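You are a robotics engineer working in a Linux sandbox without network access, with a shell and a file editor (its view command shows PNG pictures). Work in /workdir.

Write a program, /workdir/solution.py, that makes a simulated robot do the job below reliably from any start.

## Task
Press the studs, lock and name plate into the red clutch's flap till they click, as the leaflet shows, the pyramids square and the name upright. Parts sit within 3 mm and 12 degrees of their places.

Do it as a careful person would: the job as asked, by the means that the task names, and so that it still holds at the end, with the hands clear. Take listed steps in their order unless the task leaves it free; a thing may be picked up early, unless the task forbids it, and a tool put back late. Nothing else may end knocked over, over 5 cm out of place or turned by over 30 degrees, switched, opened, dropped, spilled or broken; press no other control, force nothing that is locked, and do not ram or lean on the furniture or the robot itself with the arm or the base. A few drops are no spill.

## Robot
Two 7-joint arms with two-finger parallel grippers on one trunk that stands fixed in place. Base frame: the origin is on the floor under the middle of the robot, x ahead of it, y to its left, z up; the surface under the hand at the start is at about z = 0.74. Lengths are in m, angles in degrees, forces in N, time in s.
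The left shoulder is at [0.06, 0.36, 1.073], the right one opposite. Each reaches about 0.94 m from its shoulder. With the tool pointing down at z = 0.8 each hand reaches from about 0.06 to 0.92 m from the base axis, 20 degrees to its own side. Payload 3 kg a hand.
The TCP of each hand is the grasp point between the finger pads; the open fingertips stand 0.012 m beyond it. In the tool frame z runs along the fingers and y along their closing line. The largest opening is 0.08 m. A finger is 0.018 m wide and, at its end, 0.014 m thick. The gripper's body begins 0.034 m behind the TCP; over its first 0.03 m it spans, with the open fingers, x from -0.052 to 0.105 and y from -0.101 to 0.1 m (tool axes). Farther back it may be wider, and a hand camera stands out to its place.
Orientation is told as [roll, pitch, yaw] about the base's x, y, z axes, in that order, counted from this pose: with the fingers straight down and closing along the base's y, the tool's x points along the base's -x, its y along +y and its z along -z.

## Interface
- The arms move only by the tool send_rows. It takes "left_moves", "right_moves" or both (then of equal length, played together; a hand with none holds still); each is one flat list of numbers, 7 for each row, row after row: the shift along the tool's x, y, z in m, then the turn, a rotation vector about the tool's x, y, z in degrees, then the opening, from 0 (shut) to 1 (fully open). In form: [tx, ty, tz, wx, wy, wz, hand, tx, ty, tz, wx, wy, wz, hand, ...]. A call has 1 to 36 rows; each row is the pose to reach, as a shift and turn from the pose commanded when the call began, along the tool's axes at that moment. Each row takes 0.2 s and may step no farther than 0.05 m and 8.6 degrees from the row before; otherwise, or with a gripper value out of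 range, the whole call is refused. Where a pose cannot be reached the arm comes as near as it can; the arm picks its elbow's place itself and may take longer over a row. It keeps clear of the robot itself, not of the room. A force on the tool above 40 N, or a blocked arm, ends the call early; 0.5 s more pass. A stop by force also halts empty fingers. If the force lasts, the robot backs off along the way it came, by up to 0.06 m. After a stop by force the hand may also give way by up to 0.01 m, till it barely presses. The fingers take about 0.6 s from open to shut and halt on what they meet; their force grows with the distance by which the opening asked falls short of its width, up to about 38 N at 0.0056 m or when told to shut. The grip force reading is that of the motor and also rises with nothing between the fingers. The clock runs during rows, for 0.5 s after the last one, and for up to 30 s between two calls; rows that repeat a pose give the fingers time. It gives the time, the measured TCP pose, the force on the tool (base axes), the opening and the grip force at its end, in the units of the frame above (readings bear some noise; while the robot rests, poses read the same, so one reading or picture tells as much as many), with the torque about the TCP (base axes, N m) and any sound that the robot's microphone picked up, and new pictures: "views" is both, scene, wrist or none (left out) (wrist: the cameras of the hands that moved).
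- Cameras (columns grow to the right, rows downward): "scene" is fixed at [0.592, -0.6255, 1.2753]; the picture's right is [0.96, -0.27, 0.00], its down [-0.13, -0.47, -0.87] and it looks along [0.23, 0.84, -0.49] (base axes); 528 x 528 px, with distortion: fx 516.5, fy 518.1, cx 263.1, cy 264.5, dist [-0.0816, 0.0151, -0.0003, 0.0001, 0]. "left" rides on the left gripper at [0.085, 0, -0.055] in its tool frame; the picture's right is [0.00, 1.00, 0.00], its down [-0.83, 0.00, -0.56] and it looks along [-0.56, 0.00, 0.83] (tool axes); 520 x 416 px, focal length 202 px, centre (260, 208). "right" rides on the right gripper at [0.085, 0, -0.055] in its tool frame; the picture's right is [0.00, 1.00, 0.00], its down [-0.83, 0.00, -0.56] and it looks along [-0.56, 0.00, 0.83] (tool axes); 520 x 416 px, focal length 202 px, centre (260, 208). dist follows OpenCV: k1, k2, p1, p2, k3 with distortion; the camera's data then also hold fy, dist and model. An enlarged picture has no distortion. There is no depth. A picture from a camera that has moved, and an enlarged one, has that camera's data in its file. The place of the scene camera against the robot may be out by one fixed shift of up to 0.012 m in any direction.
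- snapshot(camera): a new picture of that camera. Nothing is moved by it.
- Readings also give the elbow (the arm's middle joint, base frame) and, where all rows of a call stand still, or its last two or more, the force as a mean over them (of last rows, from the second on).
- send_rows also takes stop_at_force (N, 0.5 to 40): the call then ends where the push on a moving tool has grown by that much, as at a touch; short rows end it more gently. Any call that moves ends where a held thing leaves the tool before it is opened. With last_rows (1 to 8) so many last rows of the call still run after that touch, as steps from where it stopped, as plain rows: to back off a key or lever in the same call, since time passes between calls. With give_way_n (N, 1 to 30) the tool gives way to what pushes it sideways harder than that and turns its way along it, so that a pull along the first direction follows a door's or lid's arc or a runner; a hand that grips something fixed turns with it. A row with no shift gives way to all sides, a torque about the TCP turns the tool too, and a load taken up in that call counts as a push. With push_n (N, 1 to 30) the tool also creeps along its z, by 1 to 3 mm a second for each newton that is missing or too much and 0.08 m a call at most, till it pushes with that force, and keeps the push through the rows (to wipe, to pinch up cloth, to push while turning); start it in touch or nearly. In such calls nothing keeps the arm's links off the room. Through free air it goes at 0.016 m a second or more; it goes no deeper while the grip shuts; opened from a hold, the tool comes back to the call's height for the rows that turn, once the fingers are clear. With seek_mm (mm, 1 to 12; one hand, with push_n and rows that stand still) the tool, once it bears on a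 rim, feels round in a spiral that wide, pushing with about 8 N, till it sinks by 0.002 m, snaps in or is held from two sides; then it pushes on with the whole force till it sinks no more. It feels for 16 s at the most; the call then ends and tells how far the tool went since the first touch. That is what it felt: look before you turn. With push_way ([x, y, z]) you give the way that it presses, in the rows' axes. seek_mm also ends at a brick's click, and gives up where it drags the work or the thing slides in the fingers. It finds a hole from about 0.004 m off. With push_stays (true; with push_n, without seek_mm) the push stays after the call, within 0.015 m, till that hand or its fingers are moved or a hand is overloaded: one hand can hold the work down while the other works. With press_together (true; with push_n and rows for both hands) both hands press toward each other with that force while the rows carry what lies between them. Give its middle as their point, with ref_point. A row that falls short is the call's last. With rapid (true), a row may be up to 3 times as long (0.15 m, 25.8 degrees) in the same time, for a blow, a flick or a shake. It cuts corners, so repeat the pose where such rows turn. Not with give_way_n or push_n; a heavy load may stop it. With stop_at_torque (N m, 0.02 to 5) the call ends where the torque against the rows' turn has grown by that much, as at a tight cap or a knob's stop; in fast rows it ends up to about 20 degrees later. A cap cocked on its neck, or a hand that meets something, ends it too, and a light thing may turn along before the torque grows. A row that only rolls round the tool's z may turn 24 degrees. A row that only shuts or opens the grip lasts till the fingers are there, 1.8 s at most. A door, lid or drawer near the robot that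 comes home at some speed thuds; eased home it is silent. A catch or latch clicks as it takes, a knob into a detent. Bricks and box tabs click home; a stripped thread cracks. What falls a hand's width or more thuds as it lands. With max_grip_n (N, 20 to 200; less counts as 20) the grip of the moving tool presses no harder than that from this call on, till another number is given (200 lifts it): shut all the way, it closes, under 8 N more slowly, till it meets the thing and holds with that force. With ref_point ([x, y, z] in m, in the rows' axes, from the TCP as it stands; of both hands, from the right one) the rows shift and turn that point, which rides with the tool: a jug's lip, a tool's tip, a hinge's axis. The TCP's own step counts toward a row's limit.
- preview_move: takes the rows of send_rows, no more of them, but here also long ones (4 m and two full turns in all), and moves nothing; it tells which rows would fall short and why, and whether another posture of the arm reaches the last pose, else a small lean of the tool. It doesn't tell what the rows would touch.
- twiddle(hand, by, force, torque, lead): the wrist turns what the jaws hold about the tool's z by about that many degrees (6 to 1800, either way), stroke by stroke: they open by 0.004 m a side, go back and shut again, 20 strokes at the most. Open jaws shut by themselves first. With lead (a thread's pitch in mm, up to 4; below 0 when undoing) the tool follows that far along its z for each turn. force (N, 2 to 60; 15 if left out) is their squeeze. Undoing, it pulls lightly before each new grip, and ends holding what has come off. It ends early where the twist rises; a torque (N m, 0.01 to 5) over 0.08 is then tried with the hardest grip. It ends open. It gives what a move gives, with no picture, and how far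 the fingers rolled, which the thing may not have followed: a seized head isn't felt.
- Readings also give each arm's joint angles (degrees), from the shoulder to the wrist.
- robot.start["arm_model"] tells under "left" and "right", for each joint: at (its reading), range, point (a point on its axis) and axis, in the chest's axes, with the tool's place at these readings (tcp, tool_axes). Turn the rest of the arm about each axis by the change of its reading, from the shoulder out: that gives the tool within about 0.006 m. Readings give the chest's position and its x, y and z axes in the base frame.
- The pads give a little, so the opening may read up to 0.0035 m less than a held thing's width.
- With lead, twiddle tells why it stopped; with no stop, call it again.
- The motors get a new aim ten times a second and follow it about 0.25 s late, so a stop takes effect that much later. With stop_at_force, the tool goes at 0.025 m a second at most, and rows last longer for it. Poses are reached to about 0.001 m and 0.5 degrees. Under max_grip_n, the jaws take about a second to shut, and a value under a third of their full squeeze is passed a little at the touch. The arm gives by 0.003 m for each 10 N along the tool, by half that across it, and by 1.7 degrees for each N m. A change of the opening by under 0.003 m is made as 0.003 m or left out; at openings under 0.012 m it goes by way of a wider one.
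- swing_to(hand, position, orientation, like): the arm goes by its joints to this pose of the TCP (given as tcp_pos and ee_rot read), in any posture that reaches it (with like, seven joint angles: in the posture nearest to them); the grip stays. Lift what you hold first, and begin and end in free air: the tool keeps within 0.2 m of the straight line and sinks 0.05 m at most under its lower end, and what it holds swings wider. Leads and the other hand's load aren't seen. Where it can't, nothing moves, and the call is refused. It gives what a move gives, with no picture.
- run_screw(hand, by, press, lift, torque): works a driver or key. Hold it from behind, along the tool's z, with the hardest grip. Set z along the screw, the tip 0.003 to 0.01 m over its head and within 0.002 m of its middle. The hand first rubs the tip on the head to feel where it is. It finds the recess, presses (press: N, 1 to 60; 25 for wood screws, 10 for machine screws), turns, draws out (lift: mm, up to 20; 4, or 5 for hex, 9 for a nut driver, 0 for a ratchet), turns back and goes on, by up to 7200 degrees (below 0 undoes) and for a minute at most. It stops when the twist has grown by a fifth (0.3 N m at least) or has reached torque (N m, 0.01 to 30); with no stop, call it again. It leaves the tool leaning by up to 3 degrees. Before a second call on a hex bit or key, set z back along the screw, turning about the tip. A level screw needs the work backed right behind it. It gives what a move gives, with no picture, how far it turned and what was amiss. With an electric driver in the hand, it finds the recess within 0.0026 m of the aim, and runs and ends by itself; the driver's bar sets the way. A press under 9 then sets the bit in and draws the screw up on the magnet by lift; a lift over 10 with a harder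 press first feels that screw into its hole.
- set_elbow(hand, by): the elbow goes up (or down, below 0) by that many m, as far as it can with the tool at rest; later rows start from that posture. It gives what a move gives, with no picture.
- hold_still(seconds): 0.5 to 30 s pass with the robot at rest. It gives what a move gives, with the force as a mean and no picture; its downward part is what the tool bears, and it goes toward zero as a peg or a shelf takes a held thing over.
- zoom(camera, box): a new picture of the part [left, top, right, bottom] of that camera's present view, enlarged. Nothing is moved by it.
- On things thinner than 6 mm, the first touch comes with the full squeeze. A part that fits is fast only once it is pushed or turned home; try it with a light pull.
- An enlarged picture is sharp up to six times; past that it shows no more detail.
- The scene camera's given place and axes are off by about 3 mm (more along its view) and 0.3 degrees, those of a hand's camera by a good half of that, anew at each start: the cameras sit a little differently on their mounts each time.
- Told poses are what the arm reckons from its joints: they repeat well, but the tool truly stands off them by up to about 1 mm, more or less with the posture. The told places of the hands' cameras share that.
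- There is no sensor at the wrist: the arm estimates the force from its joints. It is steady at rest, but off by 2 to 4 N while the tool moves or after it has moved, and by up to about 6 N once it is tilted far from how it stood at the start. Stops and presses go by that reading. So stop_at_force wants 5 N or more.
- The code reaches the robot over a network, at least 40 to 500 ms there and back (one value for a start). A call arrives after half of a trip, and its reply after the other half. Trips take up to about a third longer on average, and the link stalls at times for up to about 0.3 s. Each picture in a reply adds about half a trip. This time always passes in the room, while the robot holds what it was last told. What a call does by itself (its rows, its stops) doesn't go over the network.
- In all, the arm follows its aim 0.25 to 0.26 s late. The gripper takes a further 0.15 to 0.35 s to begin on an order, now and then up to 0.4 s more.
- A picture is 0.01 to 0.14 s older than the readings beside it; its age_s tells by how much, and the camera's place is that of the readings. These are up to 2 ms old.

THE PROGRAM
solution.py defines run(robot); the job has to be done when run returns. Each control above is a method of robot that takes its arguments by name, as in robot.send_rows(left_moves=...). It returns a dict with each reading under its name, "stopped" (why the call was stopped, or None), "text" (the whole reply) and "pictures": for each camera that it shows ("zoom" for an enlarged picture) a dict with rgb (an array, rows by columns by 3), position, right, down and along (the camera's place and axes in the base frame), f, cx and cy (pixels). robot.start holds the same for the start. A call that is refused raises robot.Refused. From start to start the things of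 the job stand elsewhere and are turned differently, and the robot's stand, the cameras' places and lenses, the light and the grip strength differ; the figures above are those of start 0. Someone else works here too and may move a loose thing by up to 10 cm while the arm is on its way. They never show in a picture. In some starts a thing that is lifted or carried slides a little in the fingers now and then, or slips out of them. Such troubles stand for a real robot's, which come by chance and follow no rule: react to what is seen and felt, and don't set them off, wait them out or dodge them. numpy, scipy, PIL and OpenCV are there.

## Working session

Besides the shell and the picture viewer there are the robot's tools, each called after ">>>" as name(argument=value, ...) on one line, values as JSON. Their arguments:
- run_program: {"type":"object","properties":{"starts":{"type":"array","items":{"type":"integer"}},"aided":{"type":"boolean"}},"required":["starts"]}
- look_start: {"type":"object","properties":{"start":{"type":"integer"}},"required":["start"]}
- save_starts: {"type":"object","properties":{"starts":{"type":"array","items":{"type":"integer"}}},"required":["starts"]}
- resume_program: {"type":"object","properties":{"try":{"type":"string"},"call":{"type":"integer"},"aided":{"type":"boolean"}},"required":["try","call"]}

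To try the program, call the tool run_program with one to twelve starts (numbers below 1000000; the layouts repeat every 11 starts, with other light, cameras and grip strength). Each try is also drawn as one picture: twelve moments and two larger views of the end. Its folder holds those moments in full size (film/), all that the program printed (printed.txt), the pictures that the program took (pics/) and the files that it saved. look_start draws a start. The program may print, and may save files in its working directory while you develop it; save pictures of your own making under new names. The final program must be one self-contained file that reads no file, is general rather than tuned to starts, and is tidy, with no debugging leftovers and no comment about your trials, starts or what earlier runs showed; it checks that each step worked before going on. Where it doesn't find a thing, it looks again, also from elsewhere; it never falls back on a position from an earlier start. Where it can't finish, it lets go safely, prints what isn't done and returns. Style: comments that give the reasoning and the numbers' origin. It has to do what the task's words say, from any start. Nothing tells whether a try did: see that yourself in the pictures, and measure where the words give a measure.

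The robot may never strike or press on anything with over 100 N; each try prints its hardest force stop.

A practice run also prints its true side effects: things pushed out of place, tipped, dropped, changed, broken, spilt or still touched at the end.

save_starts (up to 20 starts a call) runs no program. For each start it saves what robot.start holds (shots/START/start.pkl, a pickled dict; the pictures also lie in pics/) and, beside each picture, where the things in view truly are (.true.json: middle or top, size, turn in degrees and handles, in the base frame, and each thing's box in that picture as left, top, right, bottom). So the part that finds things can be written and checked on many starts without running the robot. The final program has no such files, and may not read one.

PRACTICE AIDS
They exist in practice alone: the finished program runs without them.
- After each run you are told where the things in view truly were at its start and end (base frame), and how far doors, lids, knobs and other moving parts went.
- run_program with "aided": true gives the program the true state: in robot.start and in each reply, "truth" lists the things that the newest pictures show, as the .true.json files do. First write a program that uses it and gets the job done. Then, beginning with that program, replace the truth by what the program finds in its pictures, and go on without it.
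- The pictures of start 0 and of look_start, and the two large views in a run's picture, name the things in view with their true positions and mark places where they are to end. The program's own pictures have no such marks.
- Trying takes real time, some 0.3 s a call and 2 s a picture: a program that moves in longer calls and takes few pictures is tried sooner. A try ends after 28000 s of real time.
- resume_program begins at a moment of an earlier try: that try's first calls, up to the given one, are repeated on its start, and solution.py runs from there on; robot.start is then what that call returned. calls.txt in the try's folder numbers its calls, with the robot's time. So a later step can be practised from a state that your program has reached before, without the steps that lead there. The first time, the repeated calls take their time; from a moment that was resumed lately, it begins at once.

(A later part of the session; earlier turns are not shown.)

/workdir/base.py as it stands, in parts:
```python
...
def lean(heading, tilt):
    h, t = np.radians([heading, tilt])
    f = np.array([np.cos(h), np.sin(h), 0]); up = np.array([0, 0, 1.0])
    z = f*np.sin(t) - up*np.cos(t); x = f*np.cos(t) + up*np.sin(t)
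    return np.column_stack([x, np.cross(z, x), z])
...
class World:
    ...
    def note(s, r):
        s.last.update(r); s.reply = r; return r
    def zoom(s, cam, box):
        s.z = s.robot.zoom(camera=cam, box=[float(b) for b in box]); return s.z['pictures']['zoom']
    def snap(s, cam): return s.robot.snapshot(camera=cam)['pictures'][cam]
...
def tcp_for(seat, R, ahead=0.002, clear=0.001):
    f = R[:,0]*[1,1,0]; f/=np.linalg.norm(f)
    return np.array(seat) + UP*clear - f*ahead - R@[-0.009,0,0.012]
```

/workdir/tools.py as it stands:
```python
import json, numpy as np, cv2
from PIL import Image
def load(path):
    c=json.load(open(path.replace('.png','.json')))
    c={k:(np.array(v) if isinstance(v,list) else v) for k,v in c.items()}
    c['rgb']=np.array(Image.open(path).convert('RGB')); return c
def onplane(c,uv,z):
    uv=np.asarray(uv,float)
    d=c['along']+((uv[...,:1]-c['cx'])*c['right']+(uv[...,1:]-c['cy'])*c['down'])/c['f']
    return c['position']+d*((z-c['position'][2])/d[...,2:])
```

View /workdir/v/a.png

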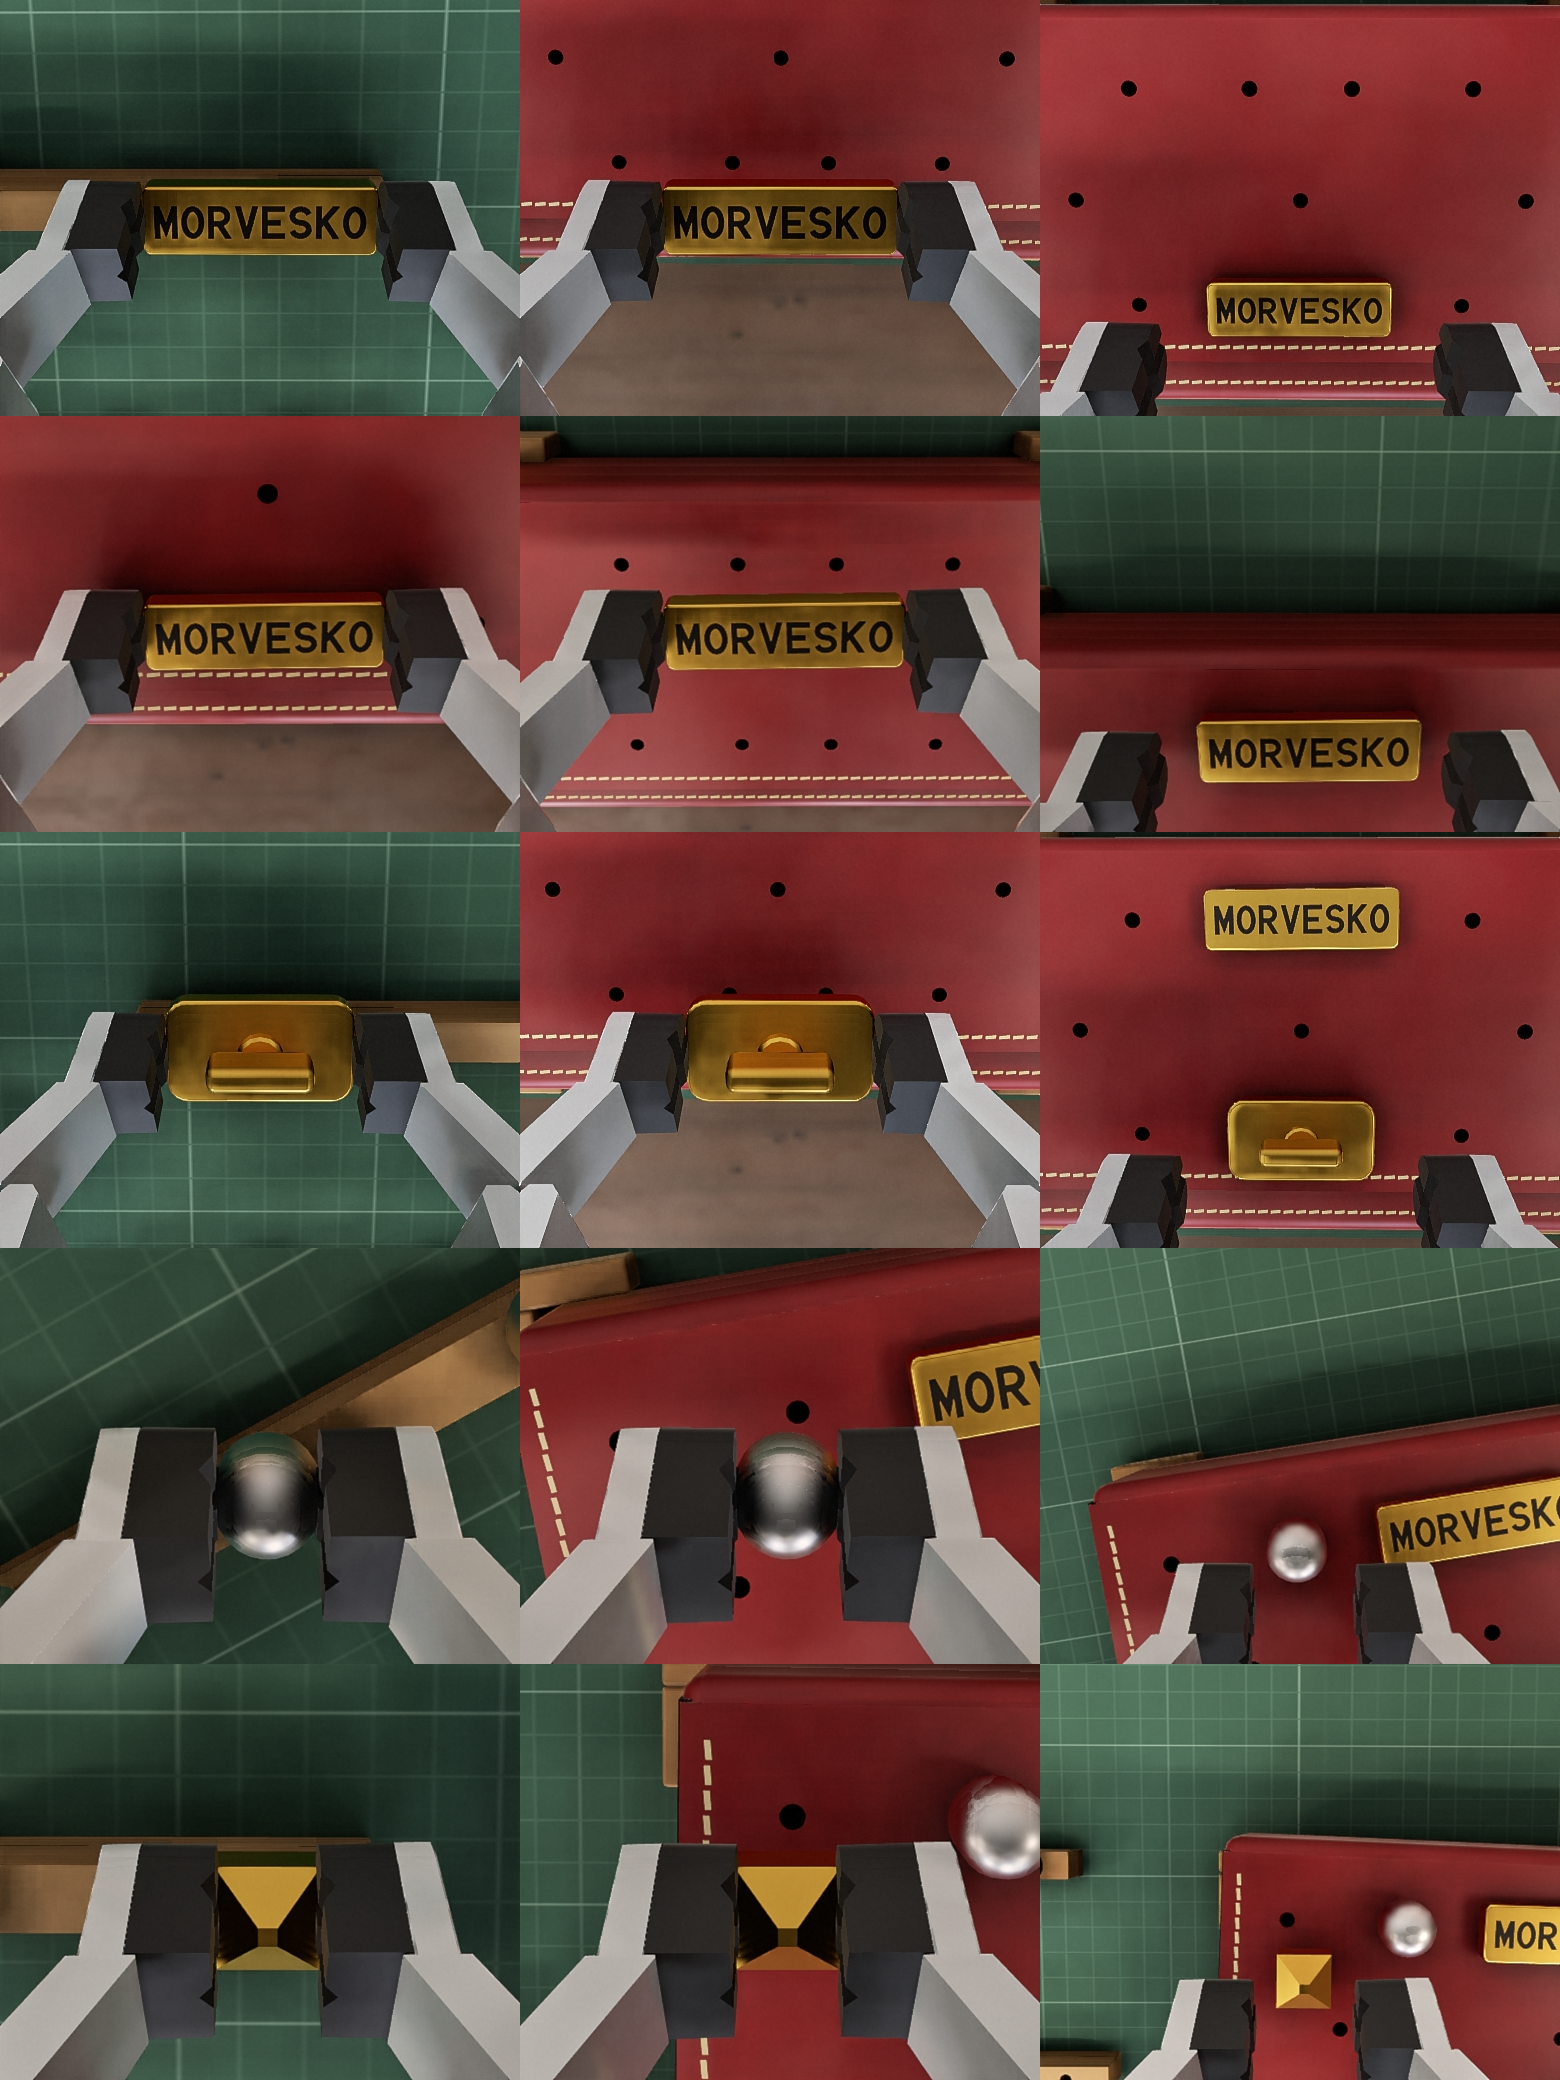

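```bash
cd /workdir
cat > exp6.py <<'EOF'
def both(w, pl, Rl, pr, Rr, op):
    out={}
    ds=[]
    for a,p,R in ((w.left,pl,Rl),(w.right,pr,Rr)):
        ds.append((a.cR.T@(np.array(p)-a.cp), Rot.from_matrix(a.cR.T@R).as_rotvec(degrees=True)))
    n=int(max(1,*[np.ceil(np.linalg.norm(d)/0.04) for d,_ in ds],*[np.ceil(np.linalg.norm(v)/8) for _,v in ds]))
    for a,(d,v),p,R in zip((w.left,w.right),ds,(pl,pr),(Rl,Rr)):
        out[a.name+'_moves']=[float(x) for k in list(range(1,n+1))+[n] for x in [*(d*k/n),*(v*k/n),op/0.08]]
        a.cp,a.cR,a.open=np.array(p,float),R,op/0.08
    w.note(w.robot.send_rows(**out))
def run(robot):
    w = World(robot); L, Rt = w.left, w.right; D={}
    T=robot.start['truth']; yc=max(t['centre'][1] for t in T if t['name'].startswith('pyr'))-0.304
    def keep(tag,a,box=None):
        c=w.zoom(a.name,box) if box else w.snap(a.name)
        D[tag+'_'+a.name]=dict(c,p=a.p,R=a.R,opening=w.last[a.name+'_opening'],yc=yc)
    rows=lambda sg:[float(v) for k in range(1,9) for v in [0,0,0,0,0,sg*22.5*k,1]]
    w.note(robot.send_rows(left_moves=rows(1),right_moves=rows(-1)))
    for a in (L,Rt): a.cR=a.cR@np.diag([-1.,-1,1])
    R=lean(0,34)
    both(w,[0.66,0.25,1.0],R,[0.66,-0.25,1.0],R,0.08)
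    for a in (L,Rt): keep('survey',a); keep('fingers',a,[120,180,400,404])
    both(w,[0.745,yc+0.235,0.83],R,[0.745,yc-0.235,0.83],R,0.08)
    for a in (L,Rt): keep('rails',a,[110,80,410,320])
    R=lean(0,22)
    both(w,tcp_for([0.851,yc+0.225,0.79],R),R,tcp_for([0.851,yc-0.189,0.79],R),R,0.05)
    for a in (L,Rt): keep('hover1',a,[180,195,340,323])
    both(w,tcp_for([0.771,yc+0.212,0.79],R),R,tcp_for([0.771,yc-0.212,0.79],R),R,0.024)
    for a in (L,Rt): keep('hover2',a,[180,195,340,323])
    R=lean(0,34)
    both(w,[0.745,yc,0.85],R,[0.6,-0.45,0.9],R,0.08)
    keep('flap',L,[110,80,410,320])
    pickle.dump(D,open('data.pkl','wb'))
EOF
cat base.py exp6.py > solution.py
```

```text
(no output)
```

>>> run_program(starts=[0,1,2,3,4,5,6,7,8,9,10,11], aided=true)

```text
start 0: the program ran to its end; ended at 23 s after 17 calls; force stops 0; side effects: none; picture: runs/009_start0/film.png
truly, at the start (base frame, m): pyramid stud middle [0.771, 0.426, 0.767], turned -90.0 degrees; pyramid stud middle [0.771, 0.38, 0.767], turned -90.0 degrees; pyramid stud middle [0.771, 0.334, 0.767], turned -90.0 degrees; pyramid stud middle [0.771, 0.288, 0.767], turned -90.0 degrees; dome stud middle [0.771, -0.044, 0.767], turned -90.0 degrees; dome stud middle [0.771, -0.09, 0.767], turned -90.0 degrees; dome stud middle [0.771, -0.136, 0.767], turned -90.0 degrees; dome stud middle [0.771, -0.182, 0.767], turned -90.0 degrees; cone stud middle [0.851, 0.393, 0.768], turned -90.0 degrees; cone stud middle [0.851, 0.347, 0.768], turned -90.0 degrees; cone stud middle [0.851, 0.301, 0.768], turned -90.0 degrees; turn lock middle [0.851, -0.067, 0.77], turned -90.0 degrees; name plate middle [0.851, -0.153, 0.764], turned -90.0 degrees; box clutch middle [0.786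, 0.122, 0.771], turned -90.0 degrees; clutch board middle [0.826, 0.122, 0.752], turned -90.0 degrees
truly, at the end (base frame, m): pyramid stud middle [0.771, 0.426, 0.767], turned -90.0 degrees; pyramid stud middle [0.771, 0.38, 0.767], turned -90.0 degrees; pyramid stud middle [0.771, 0.334, 0.767], turned -90.0 degrees; pyramid stud middle [0.771, 0.288, 0.767], turned -90.0 degrees; dome stud middle [0.771, -0.044, 0.767], turned -90.0 degrees; dome stud middle [0.771, -0.09, 0.767], turned -90.0 degrees; dome stud middle [0.771, -0.136, 0.767], turned -90.0 degrees; dome stud middle [0.771, -0.182, 0.767], turned -90.0 degrees; cone stud middle [0.851, 0.393, 0.768], turned -90.0 degrees; cone stud middle [0.851, 0.347, 0.768], turned -90.0 degrees; cone stud middle [0.851, 0.301, 0.768], turned -90.0 degrees; turn lock middle [0.851, -0.067, 0.77], turned -90.0 degrees; name plate middle [0.851, -0.153, 0.764], turned -90.0 degrees; box clutch middle [0.786, 0.122, 0.771], turned -90.0 degrees; clutch board middle [0.826, 0.122, 0.752], turned -90.0 degrees; studded clutch leaflet middle [1.098, 0.022, 0.873], turned -92.0 degrees

start 1: the program ran to its end; ended at 16 s after 17 calls; force stops 0; side effects: none; picture: runs/009_start1/film.png
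truly, at the start (base frame, m): pyramid stud middle [0.771, 0.426, 0.767], turned -90.0 degrees; pyramid stud middle [0.771, 0.38, 0.767], turned -90.0 degrees; pyramid stud middle [0.771, 0.334, 0.767], turned -90.0 degrees; pyramid stud middle [0.771, 0.288, 0.767], turned -90.0 degrees; dome stud middle [0.771, -0.044, 0.767], turned -90.0 degrees; dome stud middle [0.771, -0.09, 0.767], turned -90.0 degrees; dome stud middle [0.771, -0.136, 0.767], turned -90.0 degrees; dome stud middle [0.771, -0.182, 0.767], turned -90.0 degrees; cone stud middle [0.851, 0.393, 0.768], turned -90.0 degrees; cone stud middle [0.851, 0.347, 0.768], turned -90.0 degrees; cone stud middle [0.851, 0.301, 0.768], turned -90.0 degrees; turn lock middle [0.851, -0.067, 0.77], turned -90.0 degrees; name plate middle [0.851, -0.153, 0.764], turned -90.0 degrees; box clutch middle [0.786, 0.122, 0.771], turned -90.0 degrees
truly, at the end (base frame, m): pyramid stud middle [0.771, 0.426, 0.767], turned -90.0 degrees; pyramid stud middle [0.771, 0.38, 0.767], turned -90.0 degrees; pyramid stud middle [0.771, 0.334, 0.767], turned -90.0 degrees; pyramid stud middle [0.771, 0.288, 0.767], turned -90.0 degrees; dome stud middle [0.771, -0.044, 0.767], turned -90.0 degrees; dome stud middle [0.771, -0.09, 0.767], turned -90.0 degrees; dome stud middle [0.771, -0.136, 0.767], turned -90.0 degrees; dome stud middle [0.771, -0.182, 0.767], turned -90.0 degrees; cone stud middle [0.851, 0.393, 0.768], turned -90.0 degrees; cone stud middle [0.851, 0.347, 0.768], turned -90.0 degrees; cone stud middle [0.851, 0.301, 0.768], turned -90.0 degrees; turn lock middle [0.851, -0.067, 0.77], turned -90.0 degrees; name plate middle [0.851, -0.153, 0.764], turned -90.0 degrees; box clutch middle [0.786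, 0.122, 0.771], turned -90.0 degrees; clutch board middle [0.826, 0.122, 0.752], turned -90.0 degrees; studded clutch leaflet middle [1.114, 0.135, 0.873], turned -93.0 degrees
truly, parts that move: parcel scale switch turns from -7 (shut) to 7 (open) degrees: -7 at the start, -7 to -7 on the way, -7 at the end

start 2: the program ran to its end; ended at 16 s after 17 calls; force stops 0; side effects: none; picture: runs/009_start2/film.png
truly, at the start (base frame, m): pyramid stud middle [0.771, 0.326, 0.767], turned -90.0 degrees; pyramid stud middle [0.771, 0.28, 0.767], turned -90.0 degrees; pyramid stud middle [0.771, 0.234, 0.767], turned -90.0 degrees; pyramid stud middle [0.771, 0.188, 0.767], turned -90.0 degrees; dome stud middle [0.771, -0.144, 0.767], turned -90.0 degrees; dome stud middle [0.771, -0.19, 0.767], turned -90.0 degrees; dome stud middle [0.771, -0.236, 0.767], turned -90.0 degrees; dome stud middle [0.771, -0.282, 0.767], turned -90.0 degrees; cone stud middle [0.851, 0.293, 0.768], turned -90.0 degrees; cone stud middle [0.851, 0.247, 0.768], turned -90.0 degrees; cone stud middle [0.851, 0.201, 0.768], turned -90.0 degrees; turn lock middle [0.851, -0.167, 0.77], turned -90.0 degrees; name plate middle [0.851, -0.253, 0.764], turned -90.0 degrees
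truly, at the end (base frame, m): pyramid stud middle [0.771, 0.326, 0.767], turned -90.0 degrees; pyramid stud middle [0.771, 0.28, 0.767], turned -90.0 degrees; pyramid stud middle [0.771, 0.234, 0.767], turned -90.0 degrees; pyramid stud middle [0.771, 0.188, 0.767], turned -90.0 degrees; dome stud middle [0.771, -0.144, 0.767], turned -90.0 degrees; dome stud middle [0.771, -0.19, 0.767], turned -90.0 degrees; dome stud middle [0.771, -0.236, 0.767], turned -90.0 degrees; dome stud middle [0.771, -0.282, 0.767], turned -90.0 degrees; cone stud middle [0.851, 0.293, 0.768], turned -90.0 degrees; cone stud middle [0.851, 0.247, 0.768], turned -90.0 degrees; cone stud middle [0.851, 0.201, 0.768], turned -90.0 degrees; turn lock middle [0.851, -0.167, 0.77], turned -90.0 degrees; name plate middle [0.851, -0.253, 0.764], turned -90.0 degrees; box clutch middle [0.786, 0.022, 0.771], turned -90.0 degrees; clutch board middle [0.826, 0.022, 0.752], turned -90.0 degrees; studded clutch leaflet middle [1.106, 0.012, 0.873], turned -90.0 degrees

start 3: the program ran to its end; ended at 15 s after 17 calls; force stops 0; side effects: none; picture: runs/009_start3/film.png
truly, at the start (base frame, m): pyramid stud middle [0.771, 0.276, 0.767], turned -90.0 degrees; pyramid stud middle [0.771, 0.23, 0.767], turned -90.0 degrees; pyramid stud middle [0.771, 0.184, 0.767], turned -90.0 degrees; pyramid stud middle [0.771, 0.138, 0.767], turned -90.0 degrees; dome stud middle [0.771, -0.194, 0.767], turned -90.0 degrees; dome stud middle [0.771, -0.24, 0.767], turned -90.0 degrees; dome stud middle [0.771, -0.286, 0.767], turned -90.0 degrees; dome stud middle [0.771, -0.332, 0.767], turned -90.0 degrees; cone stud middle [0.851, 0.243, 0.768], turned -90.0 degrees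; cone stud middle [0.851, 0.197, 0.768], turned -90.0 degrees; cone stud middle [0.851, 0.151, 0.768], turned -90.0 degrees; turn lock middle [0.851, -0.217, 0.77], turned -90.0 degrees; name plate middle [0.851, -0.303, 0.764], turned -90.0 degrees; box clutch middle [0.786, -0.028, 0.771], turned -90.0 degrees
truly, at the end (base frame, m): pyramid stud middle [0.771, 0.276, 0.767], turned -90.0 degrees; pyramid stud middle [0.771, 0.23, 0.767], turned -90.0 degrees; pyramid stud middle [0.771, 0.184, 0.767], turned -90.0 degrees; pyramid stud middle [0.771, 0.138, 0.767], turned -90.0 degrees; dome stud middle [0.771, -0.194, 0.767], turned -90.0 degrees; dome stud middle [0.771, -0.24, 0.767], turned -90.0 degrees; dome stud middle [0.771, -0.286, 0.767], turned -90.0 degrees; dome stud middle [0.771, -0.332, 0.767], turned -90.0 degrees; cone stud middle [0.851, 0.243, 0.768], turned -90.0 degrees; cone stud middle [0.851, 0.197, 0.768], turned -90.0 degrees; cone stud middle [0.851, 0.151, 0.768], turned -90.0 degrees; turn lock middle [0.851, -0.217, 0.77], turned -90.0 degrees; name plate middle [0.851, -0.303, 0.764], turned -90.0 degrees; box clutch middle [0.786, -0.028, 0.771], turned -90.0 degrees; clutch board middle [0.826, -0.028, 0.752], turned -90.0 degrees; parcel scale switch middle [0.75, -0.754, 0.945], turned to -7.0 degrees (shut -7.0, open 7.0)
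truly, parts that move: parcel scale switch turns from -7 (shut) to 7 (open) degrees: -7 at the start, -7 to -7 on the way, -7 at the end

start 4: the program ran to its end; ended at 13 s after 17 calls; force stops 0; side effects: none; picture: runs/009_start4/film.png
truly, at the start (base frame, m): pyramid stud middle [0.771, 0.276, 0.767], turned -90.0 degrees; pyramid stud middle [0.771, 0.23, 0.767], turned -90.0 degrees; pyramid stud middle [0.771, 0.184, 0.767], turned -90.0 degrees; pyramid stud middle [0.771, 0.138, 0.767], turned -90.0 degrees; dome stud middle [0.771, -0.194, 0.767], turned -90.0 degrees; dome stud middle [0.771, -0.24, 0.767], turned -90.0 degrees; dome stud middle [0.771, -0.286, 0.767], turned -90.0 degrees; dome stud middle [0.771, -0.332, 0.767], turned -90.0 degrees; cone stud middle [0.851, 0.243, 0.768], turned -90.0 degrees; cone stud middle [0.851, 0.197, 0.768], turned -90.0 degrees; cone stud middle [0.851, 0.151, 0.768], turned -90.0 degrees; turn lock middle [0.851, -0.217, 0.77], turned -90.0 degrees; name plate middle [0.851, -0.303, 0.764], turned -90.0 degrees; box clutch middle [0.786, -0.028, 0.771], turned -90.0 degrees; clutch board middle [0.826, -0.028, 0.752], turned -90.0 degrees
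truly, at the end (base frame, m): pyramid stud middle [0.771, 0.276, 0.767], turned -90.0 degrees; pyramid stud middle [0.771, 0.23, 0.767], turned -90.0 degrees; pyramid stud middle [0.771, 0.184, 0.767], turned -90.0 degrees; pyramid stud middle [0.771, 0.138, 0.767], turned -90.0 degrees; dome stud middle [0.771, -0.194, 0.767], turned -90.0 degrees; dome stud middle [0.771, -0.24, 0.767], turned -90.0 degrees; dome stud middle [0.771, -0.286, 0.767], turned -90.0 degrees; dome stud middle [0.771, -0.332, 0.767], turned -90.0 degrees; cone stud middle [0.851, 0.243, 0.768], turned -90.0 degrees; cone stud middle [0.851, 0.197, 0.768], turned -90.0 degrees; cone stud middle [0.851, 0.151, 0.768], turned -90.0 degrees; turn lock middle [0.851, -0.217, 0.77], turned -90.0 degrees; name plate middle [0.851, -0.303, 0.764], turned -90.0 degrees; box clutch middle [0.786, -0.028, 0.771], turned -90.0 degrees; clutch board middle [0.826, -0.028, 0.752], turned -90.0 degrees; studded clutch leaflet middle [1.092, -0.027, 0.873], turned -87.0 degrees

start 5: the program ran to its end; ended at 14 s after 17 calls; force stops 0; side effects: none; picture: runs/009_start5/film.png
truly, at the start (base frame, m): pyramid stud middle [0.771, 0.326, 0.767], turned -90.0 degrees; pyramid stud middle [0.771, 0.28, 0.767], turned -90.0 degrees; pyramid stud middle [0.771, 0.234, 0.767], turned -90.0 degrees; pyramid stud middle [0.771, 0.188, 0.767], turned -90.0 degrees; dome stud middle [0.771, -0.144, 0.767], turned -90.0 degrees; dome stud middle [0.771, -0.19, 0.767], turned -90.0 degrees; dome stud middle [0.771, -0.236, 0.767], turned -90.0 degrees; dome stud middle [0.771, -0.282, 0.767], turned -90.0 degrees; cone stud middle [0.851, 0.293, 0.768], turned -90.0 degrees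; cone stud middle [0.851, 0.247, 0.768], turned -90.0 degrees; cone stud middle [0.851, 0.201, 0.768], turned -90.0 degrees; turn lock middle [0.851, -0.167, 0.77], turned -90.0 degrees; name plate middle [0.851, -0.253, 0.764], turned -90.0 degrees; box clutch middle [0.786, 0.022, 0.771], turned -90.0 degrees
truly, at the end (base frame, m): pyramid stud middle [0.771, 0.326, 0.767], turned -90.0 degrees; pyramid stud middle [0.771, 0.28, 0.767], turned -90.0 degrees; pyramid stud middle [0.771, 0.234, 0.767], turned -90.0 degrees; pyramid stud middle [0.771, 0.188, 0.767], turned -90.0 degrees; dome stud middle [0.771, -0.144, 0.767], turned -90.0 degrees; dome stud middle [0.771, -0.19, 0.767], turned -90.0 degrees; dome stud middle [0.771, -0.236, 0.767], turned -90.0 degrees; dome stud middle [0.771, -0.282, 0.767], turned -90.0 degrees; cone stud middle [0.851, 0.293, 0.768], turned -90.0 degrees; cone stud middle [0.851, 0.247, 0.768], turned -90.0 degrees; cone stud middle [0.851, 0.201, 0.768], turned -90.0 degrees; turn lock middle [0.851, -0.167, 0.77], turned -90.0 degrees; name plate middle [0.851, -0.253, 0.764], turned -90.0 degrees; box clutch middle [0.786, 0.022, 0.771], turned -90.0 degrees; clutch board middle [0.826, 0.022, 0.752], turned -90.0 degrees; parcel scale switch middle [0.75, -0.704, 0.945], turned to -7.0 degrees (shut -7.0, open 7.0)
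truly, parts that move: parcel scale switch turns from -7 (shut) to 7 (open) degrees: -7 at the start, -7 to -7 on the way, -7 at the end

start 6: the program ran to its end; ended at 20 s after 17 calls; force stops 0; side effects: none; picture: runs/009_start6/film.png
truly, at the start (base frame, m): pyramid stud middle [0.771, 0.426, 0.767], turned -90.0 degrees; pyramid stud middle [0.771, 0.38, 0.767], turned -90.0 degrees; pyramid stud middle [0.771, 0.334, 0.767], turned -90.0 degrees; pyramid stud middle [0.771, 0.288, 0.767], turned -90.0 degrees; dome stud middle [0.771, -0.044, 0.767], turned -90.0 degrees; dome stud middle [0.771, -0.09, 0.767], turned -90.0 degrees; dome stud middle [0.771, -0.136, 0.767], turned -90.0 degrees; dome stud middle [0.771, -0.182, 0.767], turned -90.0 degrees; cone stud middle [0.851, 0.393, 0.768], turned -90.0 degrees; cone stud middle [0.851, 0.347, 0.768], turned -90.0 degrees; cone stud middle [0.851, 0.301, 0.768], turned -90.0 degrees; turn lock middle [0.851, -0.067, 0.77], turned -90.0 degrees; name plate middle [0.851, -0.153, 0.764], turned -90.0 degrees
truly, at the end (base frame, m): pyramid stud middle [0.771, 0.426, 0.767], turned -90.0 degrees; pyramid stud middle [0.771, 0.38, 0.767], turned -90.0 degrees; pyramid stud middle [0.771, 0.334, 0.767], turned -90.0 degrees; pyramid stud middle [0.771, 0.288, 0.767], turned -90.0 degrees; dome stud middle [0.771, -0.044, 0.767], turned -90.0 degrees; dome stud middle [0.771, -0.09, 0.767], turned -90.0 degrees; dome stud middle [0.771, -0.136, 0.767], turned -90.0 degrees; dome stud middle [0.771, -0.182, 0.767], turned -90.0 degrees; cone stud middle [0.851, 0.393, 0.768], turned -90.0 degrees; cone stud middle [0.851, 0.347, 0.768], turned -90.0 degrees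; cone stud middle [0.851, 0.301, 0.768], turned -90.0 degrees; turn lock middle [0.851, -0.067, 0.77], turned -90.0 degrees; name plate middle [0.851, -0.153, 0.764], turned -90.0 degrees; box clutch middle [0.786, 0.122, 0.771], turned -90.0 degrees; clutch board middle [0.826, 0.122, 0.752], turned -90.0 degrees; parcel scale switch middle [0.75, -0.604, 0.945], turned to -7.0 degrees (shut -7.0, open 7.0)
truly, parts that move: parcel scale switch turns from -7 (shut) to 7 (open) degrees: -7 at the start, -7 to -7 on the way, -7 at the end

start 7: the program ran to its end; ended at 14 s after 17 calls; force stops 0; side effects: none; picture: runs/009_start7/film.png
truly, at the start (base frame, m): pyramid stud middle [0.771, 0.326, 0.767], turned -90.0 degrees; pyramid stud middle [0.771, 0.28, 0.767], turned -90.0 degrees; pyramid stud middle [0.771, 0.234, 0.767], turned -90.0 degrees; pyramid stud middle [0.771, 0.188, 0.767], turned -90.0 degrees; dome stud middle [0.771, -0.144, 0.767], turned -90.0 degrees; dome stud middle [0.771, -0.19, 0.767], turned -90.0 degrees; dome stud middle [0.771, -0.236, 0.767], turned -90.0 degrees; dome stud middle [0.771, -0.282, 0.767], turned -90.0 degrees; cone stud middle [0.851, 0.293, 0.768], turned -90.0 degrees; cone stud middle [0.851, 0.247, 0.768], turned -90.0 degrees; cone stud middle [0.851, 0.201, 0.768], turned -90.0 degrees; turn lock middle [0.851, -0.167, 0.77], turned -90.0 degrees; name plate middle [0.851, -0.253, 0.764], turned -90.0 degrees; box clutch middle [0.786, 0.022, 0.771], turned -90.0 degrees
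truly, at the end (base frame, m): pyramid stud middle [0.771, 0.326, 0.767], turned -90.0 degrees; pyramid stud middle [0.771, 0.28, 0.767], turned -90.0 degrees; pyramid stud middle [0.771, 0.234, 0.767], turned -90.0 degrees; pyramid stud middle [0.771, 0.188, 0.767], turned -90.0 degrees; dome stud middle [0.771, -0.144, 0.767], turned -90.0 degrees; dome stud middle [0.771, -0.19, 0.767], turned -90.0 degrees; dome stud middle [0.771, -0.236, 0.767], turned -90.0 degrees; dome stud middle [0.771, -0.282, 0.767], turned -90.0 degrees; cone stud middle [0.851, 0.293, 0.768], turned -90.0 degrees; cone stud middle [0.851, 0.247, 0.768], turned -90.0 degrees; cone stud middle [0.851, 0.201, 0.768], turned -90.0 degrees; turn lock middle [0.851, -0.167, 0.77], turned -90.0 degrees; name plate middle [0.851, -0.253, 0.764], turned -90.0 degrees; box clutch middle [0.786, 0.022, 0.771], turned -90.0 degrees; clutch board middle [0.826, 0.022, 0.752], turned -90.0 degrees; studded clutch leaflet middle [1.092, 0.15, 0.873], turned -95.0 degrees
truly, parts that move: parcel scale switch turns from -7 (shut) to 7 (open) degrees: -7 at the start, -7 to -7 on the way, -7 at the end

start 8: the program ran to its end; ended at 15 s after 17 calls; force stops 0; side effects: none; picture: runs/009_start8/film.png
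truly, at the start (base frame, m): pyramid stud middle [0.771, 0.326, 0.767], turned -90.0 degrees; pyramid stud middle [0.771, 0.28, 0.767], turned -90.0 degrees; pyramid stud middle [0.771, 0.234, 0.767], turned -90.0 degrees; pyramid stud middle [0.771, 0.188, 0.767], turned -90.0 degrees; dome stud middle [0.771, -0.144, 0.767], turned -90.0 degrees; dome stud middle [0.771, -0.19, 0.767], turned -90.0 degrees; dome stud middle [0.771, -0.236, 0.767], turned -90.0 degrees; dome stud middle [0.771, -0.282, 0.767], turned -90.0 degrees; cone stud middle [0.851, 0.293, 0.768], turned -90.0 degrees; cone stud middle [0.851, 0.247, 0.768], turned -90.0 degrees; cone stud middle [0.851, 0.201, 0.768], turned -90.0 degrees; turn lock middle [0.851, -0.167, 0.77], turned -90.0 degrees; name plate middle [0.851, -0.253, 0.764], turned -90.0 degrees; box clutch middle [0.786, 0.022, 0.771], turned -90.0 degrees
truly, at the end (base frame, m): pyramid stud middle [0.771, 0.326, 0.767], turned -90.0 degrees; pyramid stud middle [0.771, 0.28, 0.767], turned -90.0 degrees; pyramid stud middle [0.771, 0.234, 0.767], turned -90.0 degrees; pyramid stud middle [0.771, 0.188, 0.767], turned -90.0 degrees; dome stud middle [0.771, -0.144, 0.767], turned -90.0 degrees; dome stud middle [0.771, -0.19, 0.767], turned -90.0 degrees; dome stud middle [0.771, -0.236, 0.767], turned -90.0 degrees; dome stud middle [0.771, -0.282, 0.767], turned -90.0 degrees; cone stud middle [0.851, 0.293, 0.768], turned -90.0 degrees; cone stud middle [0.851, 0.247, 0.768], turned -90.0 degrees; cone stud middle [0.851, 0.201, 0.768], turned -90.0 degrees; turn lock middle [0.851, -0.167, 0.77], turned -90.0 degrees; name plate middle [0.851, -0.253, 0.764], turned -90.0 degrees; box clutch middle [0.786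, 0.022, 0.771], turned -90.0 degrees; clutch board middle [0.826, 0.022, 0.752], turned -90.0 degrees; parcel scale switch middle [0.75, -0.704, 0.945], turned to -7.0 degrees (shut -7.0, open 7.0)
truly, parts that move: parcel scale switch turns from -7 (shut) to 7 (open) degrees: -7 at the start, -7 to -7 on the way, -7 at the end

start 9: the program ran to its end; ended at 13 s after 17 calls; force stops 0; side effects: none; picture: runs/009_start9/film.png
truly, at the start (base frame, m): pyramid stud middle [0.771, 0.326, 0.767], turned -90.0 degrees; pyramid stud middle [0.771, 0.28, 0.767], turned -90.0 degrees; pyramid stud middle [0.771, 0.234, 0.767], turned -90.0 degrees; pyramid stud middle [0.771, 0.188, 0.767], turned -90.0 degrees; dome stud middle [0.771, -0.144, 0.767], turned -90.0 degrees; dome stud middle [0.771, -0.19, 0.767], turned -90.0 degrees; dome stud middle [0.771, -0.236, 0.767], turned -90.0 degrees; dome stud middle [0.771, -0.282, 0.767], turned -90.0 degrees; cone stud middle [0.851, 0.293, 0.768], turned -90.0 degrees; cone stud middle [0.851, 0.247, 0.768], turned -90.0 degrees; cone stud middle [0.851, 0.201, 0.768], turned -90.0 degrees; turn lock middle [0.851, -0.167, 0.77], turned -90.0 degrees; name plate middle [0.851, -0.253, 0.764], turned -90.0 degrees; box clutch middle [0.786, 0.022, 0.771], turned -90.0 degrees
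truly, at the end (base frame, m): pyramid stud middle [0.771, 0.326, 0.767], turned -90.0 degrees; pyramid stud middle [0.771, 0.28, 0.767], turned -90.0 degrees; pyramid stud middle [0.771, 0.234, 0.767], turned -90.0 degrees; pyramid stud middle [0.771, 0.188, 0.767], turned -90.0 degrees; dome stud middle [0.771, -0.144, 0.767], turned -90.0 degrees; dome stud middle [0.771, -0.19, 0.767], turned -90.0 degrees; dome stud middle [0.771, -0.236, 0.767], turned -90.0 degrees; dome stud middle [0.771, -0.282, 0.767], turned -90.0 degrees; cone stud middle [0.851, 0.293, 0.768], turned -90.0 degrees; cone stud middle [0.851, 0.247, 0.768], turned -90.0 degrees; cone stud middle [0.851, 0.201, 0.768], turned -90.0 degrees; turn lock middle [0.851, -0.167, 0.77], turned -90.0 degrees; name plate middle [0.851, -0.253, 0.764], turned -90.0 degrees; box clutch middle [0.786, 0.022, 0.771], turned -90.0 degrees; clutch board middle [0.826, 0.022, 0.752], turned -90.0 degrees; studded clutch leaflet middle [1.077, -0.019, 0.873], turned -89.0 degrees

start 10: the program ran to its end; ended at 14 s after 17 calls; force stops 0; side effects: none; picture: runs/009_start10/film.png
truly, at the start (base frame, m): pyramid stud middle [0.771, 0.326, 0.767], turned -90.0 degrees; pyramid stud middle [0.771, 0.28, 0.767], turned -90.0 degrees; pyramid stud middle [0.771, 0.234, 0.767], turned -90.0 degrees; pyramid stud middle [0.771, 0.188, 0.767], turned -90.0 degrees; dome stud middle [0.771, -0.144, 0.767], turned -90.0 degrees; dome stud middle [0.771, -0.19, 0.767], turned -90.0 degrees; dome stud middle [0.771, -0.236, 0.767], turned -90.0 degrees; dome stud middle [0.771, -0.282, 0.767], turned -90.0 degrees; cone stud middle [0.851, 0.293, 0.768], turned -90.0 degrees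; cone stud middle [0.851, 0.247, 0.768], turned -90.0 degrees; cone stud middle [0.851, 0.201, 0.768], turned -90.0 degrees; turn lock middle [0.851, -0.167, 0.77], turned -90.0 degrees; name plate middle [0.851, -0.253, 0.764], turned -90.0 degrees
truly, at the end (base frame, m): pyramid stud middle [0.771, 0.326, 0.767], turned -90.0 degrees; pyramid stud middle [0.771, 0.28, 0.767], turned -90.0 degrees; pyramid stud middle [0.771, 0.234, 0.767], turned -90.0 degrees; pyramid stud middle [0.771, 0.188, 0.767], turned -90.0 degrees; dome stud middle [0.771, -0.144, 0.767], turned -90.0 degrees; dome stud middle [0.771, -0.19, 0.767], turned -90.0 degrees; dome stud middle [0.771, -0.236, 0.767], turned -90.0 degrees; dome stud middle [0.771, -0.282, 0.767], turned -90.0 degrees; cone stud middle [0.851, 0.293, 0.768], turned -90.0 degrees; cone stud middle [0.851, 0.247, 0.768], turned -90.0 degrees; cone stud middle [0.851, 0.201, 0.768], turned -90.0 degrees; turn lock middle [0.851, -0.167, 0.77], turned -90.0 degrees; name plate middle [0.851, -0.253, 0.764], turned -90.0 degrees; box clutch middle [0.786, 0.022, 0.771], turned -90.0 degrees; clutch board middle [0.826, 0.022, 0.752], turned -90.0 degrees; studded clutch leaflet middle [1.074, 0.114, 0.873], turned -88.0 degrees
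truly, parts that move: parcel scale switch turns from -7 (shut) to 7 (open) degrees: -7 at the start, -7 to -7 on the way, -7 at the end

start 11: the program ran to its end; ended at 14 s after 17 calls; force stops 0; side effects: none; picture: runs/009_start11/film.png
truly, at the start (base frame, m): pyramid stud middle [0.771, 0.426, 0.767], turned -90.0 degrees; pyramid stud middle [0.771, 0.38, 0.767], turned -90.0 degrees; pyramid stud middle [0.771, 0.334, 0.767], turned -90.0 degrees; pyramid stud middle [0.771, 0.288, 0.767], turned -90.0 degrees; dome stud middle [0.771, -0.044, 0.767], turned -90.0 degrees; dome stud middle [0.771, -0.09, 0.767], turned -90.0 degrees; dome stud middle [0.771, -0.136, 0.767], turned -90.0 degrees; dome stud middle [0.771, -0.182, 0.767], turned -90.0 degrees; cone stud middle [0.851, 0.393, 0.768], turned -90.0 degrees; cone stud middle [0.851, 0.347, 0.768], turned -90.0 degrees; cone stud middle [0.851, 0.301, 0.768], turned -90.0 degrees; turn lock middle [0.851, -0.067, 0.77], turned -90.0 degrees; name plate middle [0.851, -0.153, 0.764], turned -90.0 degrees; box clutch middle [0.786, 0.122, 0.771], turned -90.0 degrees; parcel scale switch middle [0.75, -0.604, 0.945], turned to -7.0 degrees (shut -7.0, open 7.0)
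truly, at the end (base frame, m): pyramid stud middle [0.771, 0.426, 0.767], turned -90.0 degrees; pyramid stud middle [0.771, 0.38, 0.767], turned -90.0 degrees; pyramid stud middle [0.771, 0.334, 0.767], turned -90.0 degrees; pyramid stud middle [0.771, 0.288, 0.767], turned -90.0 degrees; dome stud middle [0.771, -0.044, 0.767], turned -90.0 degrees; dome stud middle [0.771, -0.09, 0.767], turned -90.0 degrees; dome stud middle [0.771, -0.136, 0.767], turned -90.0 degrees; dome stud middle [0.771, -0.182, 0.767], turned -90.0 degrees; cone stud middle [0.851, 0.393, 0.768], turned -90.0 degrees; cone stud middle [0.851, 0.347, 0.768], turned -90.0 degrees; cone stud middle [0.851, 0.301, 0.768], turned -90.0 degrees; turn lock middle [0.851, -0.067, 0.77], turned -90.0 degrees; name plate middle [0.851, -0.153, 0.764], turned -90.0 degrees; box clutch middle [0.786, 0.122, 0.771], turned -90.0 degrees; clutch board middle [0.826, 0.122, 0.752], turned -90.0 degrees; parcel scale switch middle [0.75, -0.604, 0.945], turned to -7.0 degrees (shut -7.0, open 7.0)
truly, parts that move: parcel scale switch turns from -7 (shut) to 7 (open) degrees: -7 at the start, -7 to -7 on the way, -7 at the end
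```

```bash
cd /workdir; ls -d runs/*; ls runs/009*
```

```text
runs/002_start0
runs/003_start9
runs/004_start0
runs/005_start0
runs/006_start0
runs/007_start0
runs/008_start0
runs/009_start0
runs/009_start1
runs/009_start10
runs/009_start11
runs/009_start2
runs/009_start3
runs/009_start4
runs/009_start5
runs/009_start6
runs/009_start7
runs/009_start8
runs/009_start9
runs/009_start0:
calls.txt
data.pkl
film
film.png
pics
printed.txt
solution.py

runs/009_start1:
calls.txt
data.pkl
film
film.png
pics
printed.txt
solution.py

runs/009_start10:
calls.txt
data.pkl
film
film.png
pics
printed.txt
solution.py

runs/009_start11:
calls.txt
data.pkl
film
film.png
pics
printed.txt
solution.py

runs/009_start2:
calls.txt
data.pkl
film
film.png
pics
printed.txt
solution.py

runs/009_start3:
calls.txt
data.pkl
film
film.png
pics
printed.txt
solution.py

runs/009_start4:
calls.txt
data.pkl
film
film.png
pics
printed.txt
solution.py

runs/009_start5:
calls.txt
data.pkl
film
film.png
pics
printed.txt
solution.py

runs/009_start6:
calls.txt
data.pkl
film
film.png
pics
printed.txt
solution.py

runs/009_start7:
calls.txt
data.pkl
film
film.png
pics
printed.txt
solution.py

runs/009_start8:
calls.txt
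data.pkl
film
film.png
pics
printed.txt
solution.py

runs/009_start9:
calls.txt
data.pkl
film
film.png
pics
printed.txt
solution.py
```

```bash
cd /workdir
cat >> tools.py <<'EOF'
import pickle
def data(s): return pickle.load(open(f'/workdir/runs/009_start{s}/data.pkl','rb'))
def mont(ims,cols,out,scale=1):
    ims=[cv2.resize(i,None,fx=scale,fy=scale,interpolation=cv2.INTER_AREA) if scale!=1 else i for i in ims]
    ims=[np.dstack([i]*3) if i.ndim==2 else i for i in ims]
    h=max(i.shape[0] for i in ims); w=max(i.shape[1] for i in ims); rows=-(-len(ims)//cols)
    M=np.zeros((h*rows,w*cols,3),np.uint8)
    for k,i in enumerate(ims): M[k//cols*h:k//cols*h+i.shape[0],k%cols*w:k%cols*w+i.shape[1]]=i
    Image.fromarray(M).save(out)
EOF
python3 - <<'EOF'
from tools import *
ims=[]
for s in (1,3,5,9):
    D=data(s); ims+=[D[k]['rgb'] for k in ('survey_right','fingers_left','rails_left','rails_right')]
for s in (3,5):
    D=data(s); ims+=[D[k]['rgb'] for k in ('hover1_left','hover1_right','hover2_left','hover2_right')]
mont(ims,4,'v/a.png',0.75)
EOF
```

```text
(no output)
```

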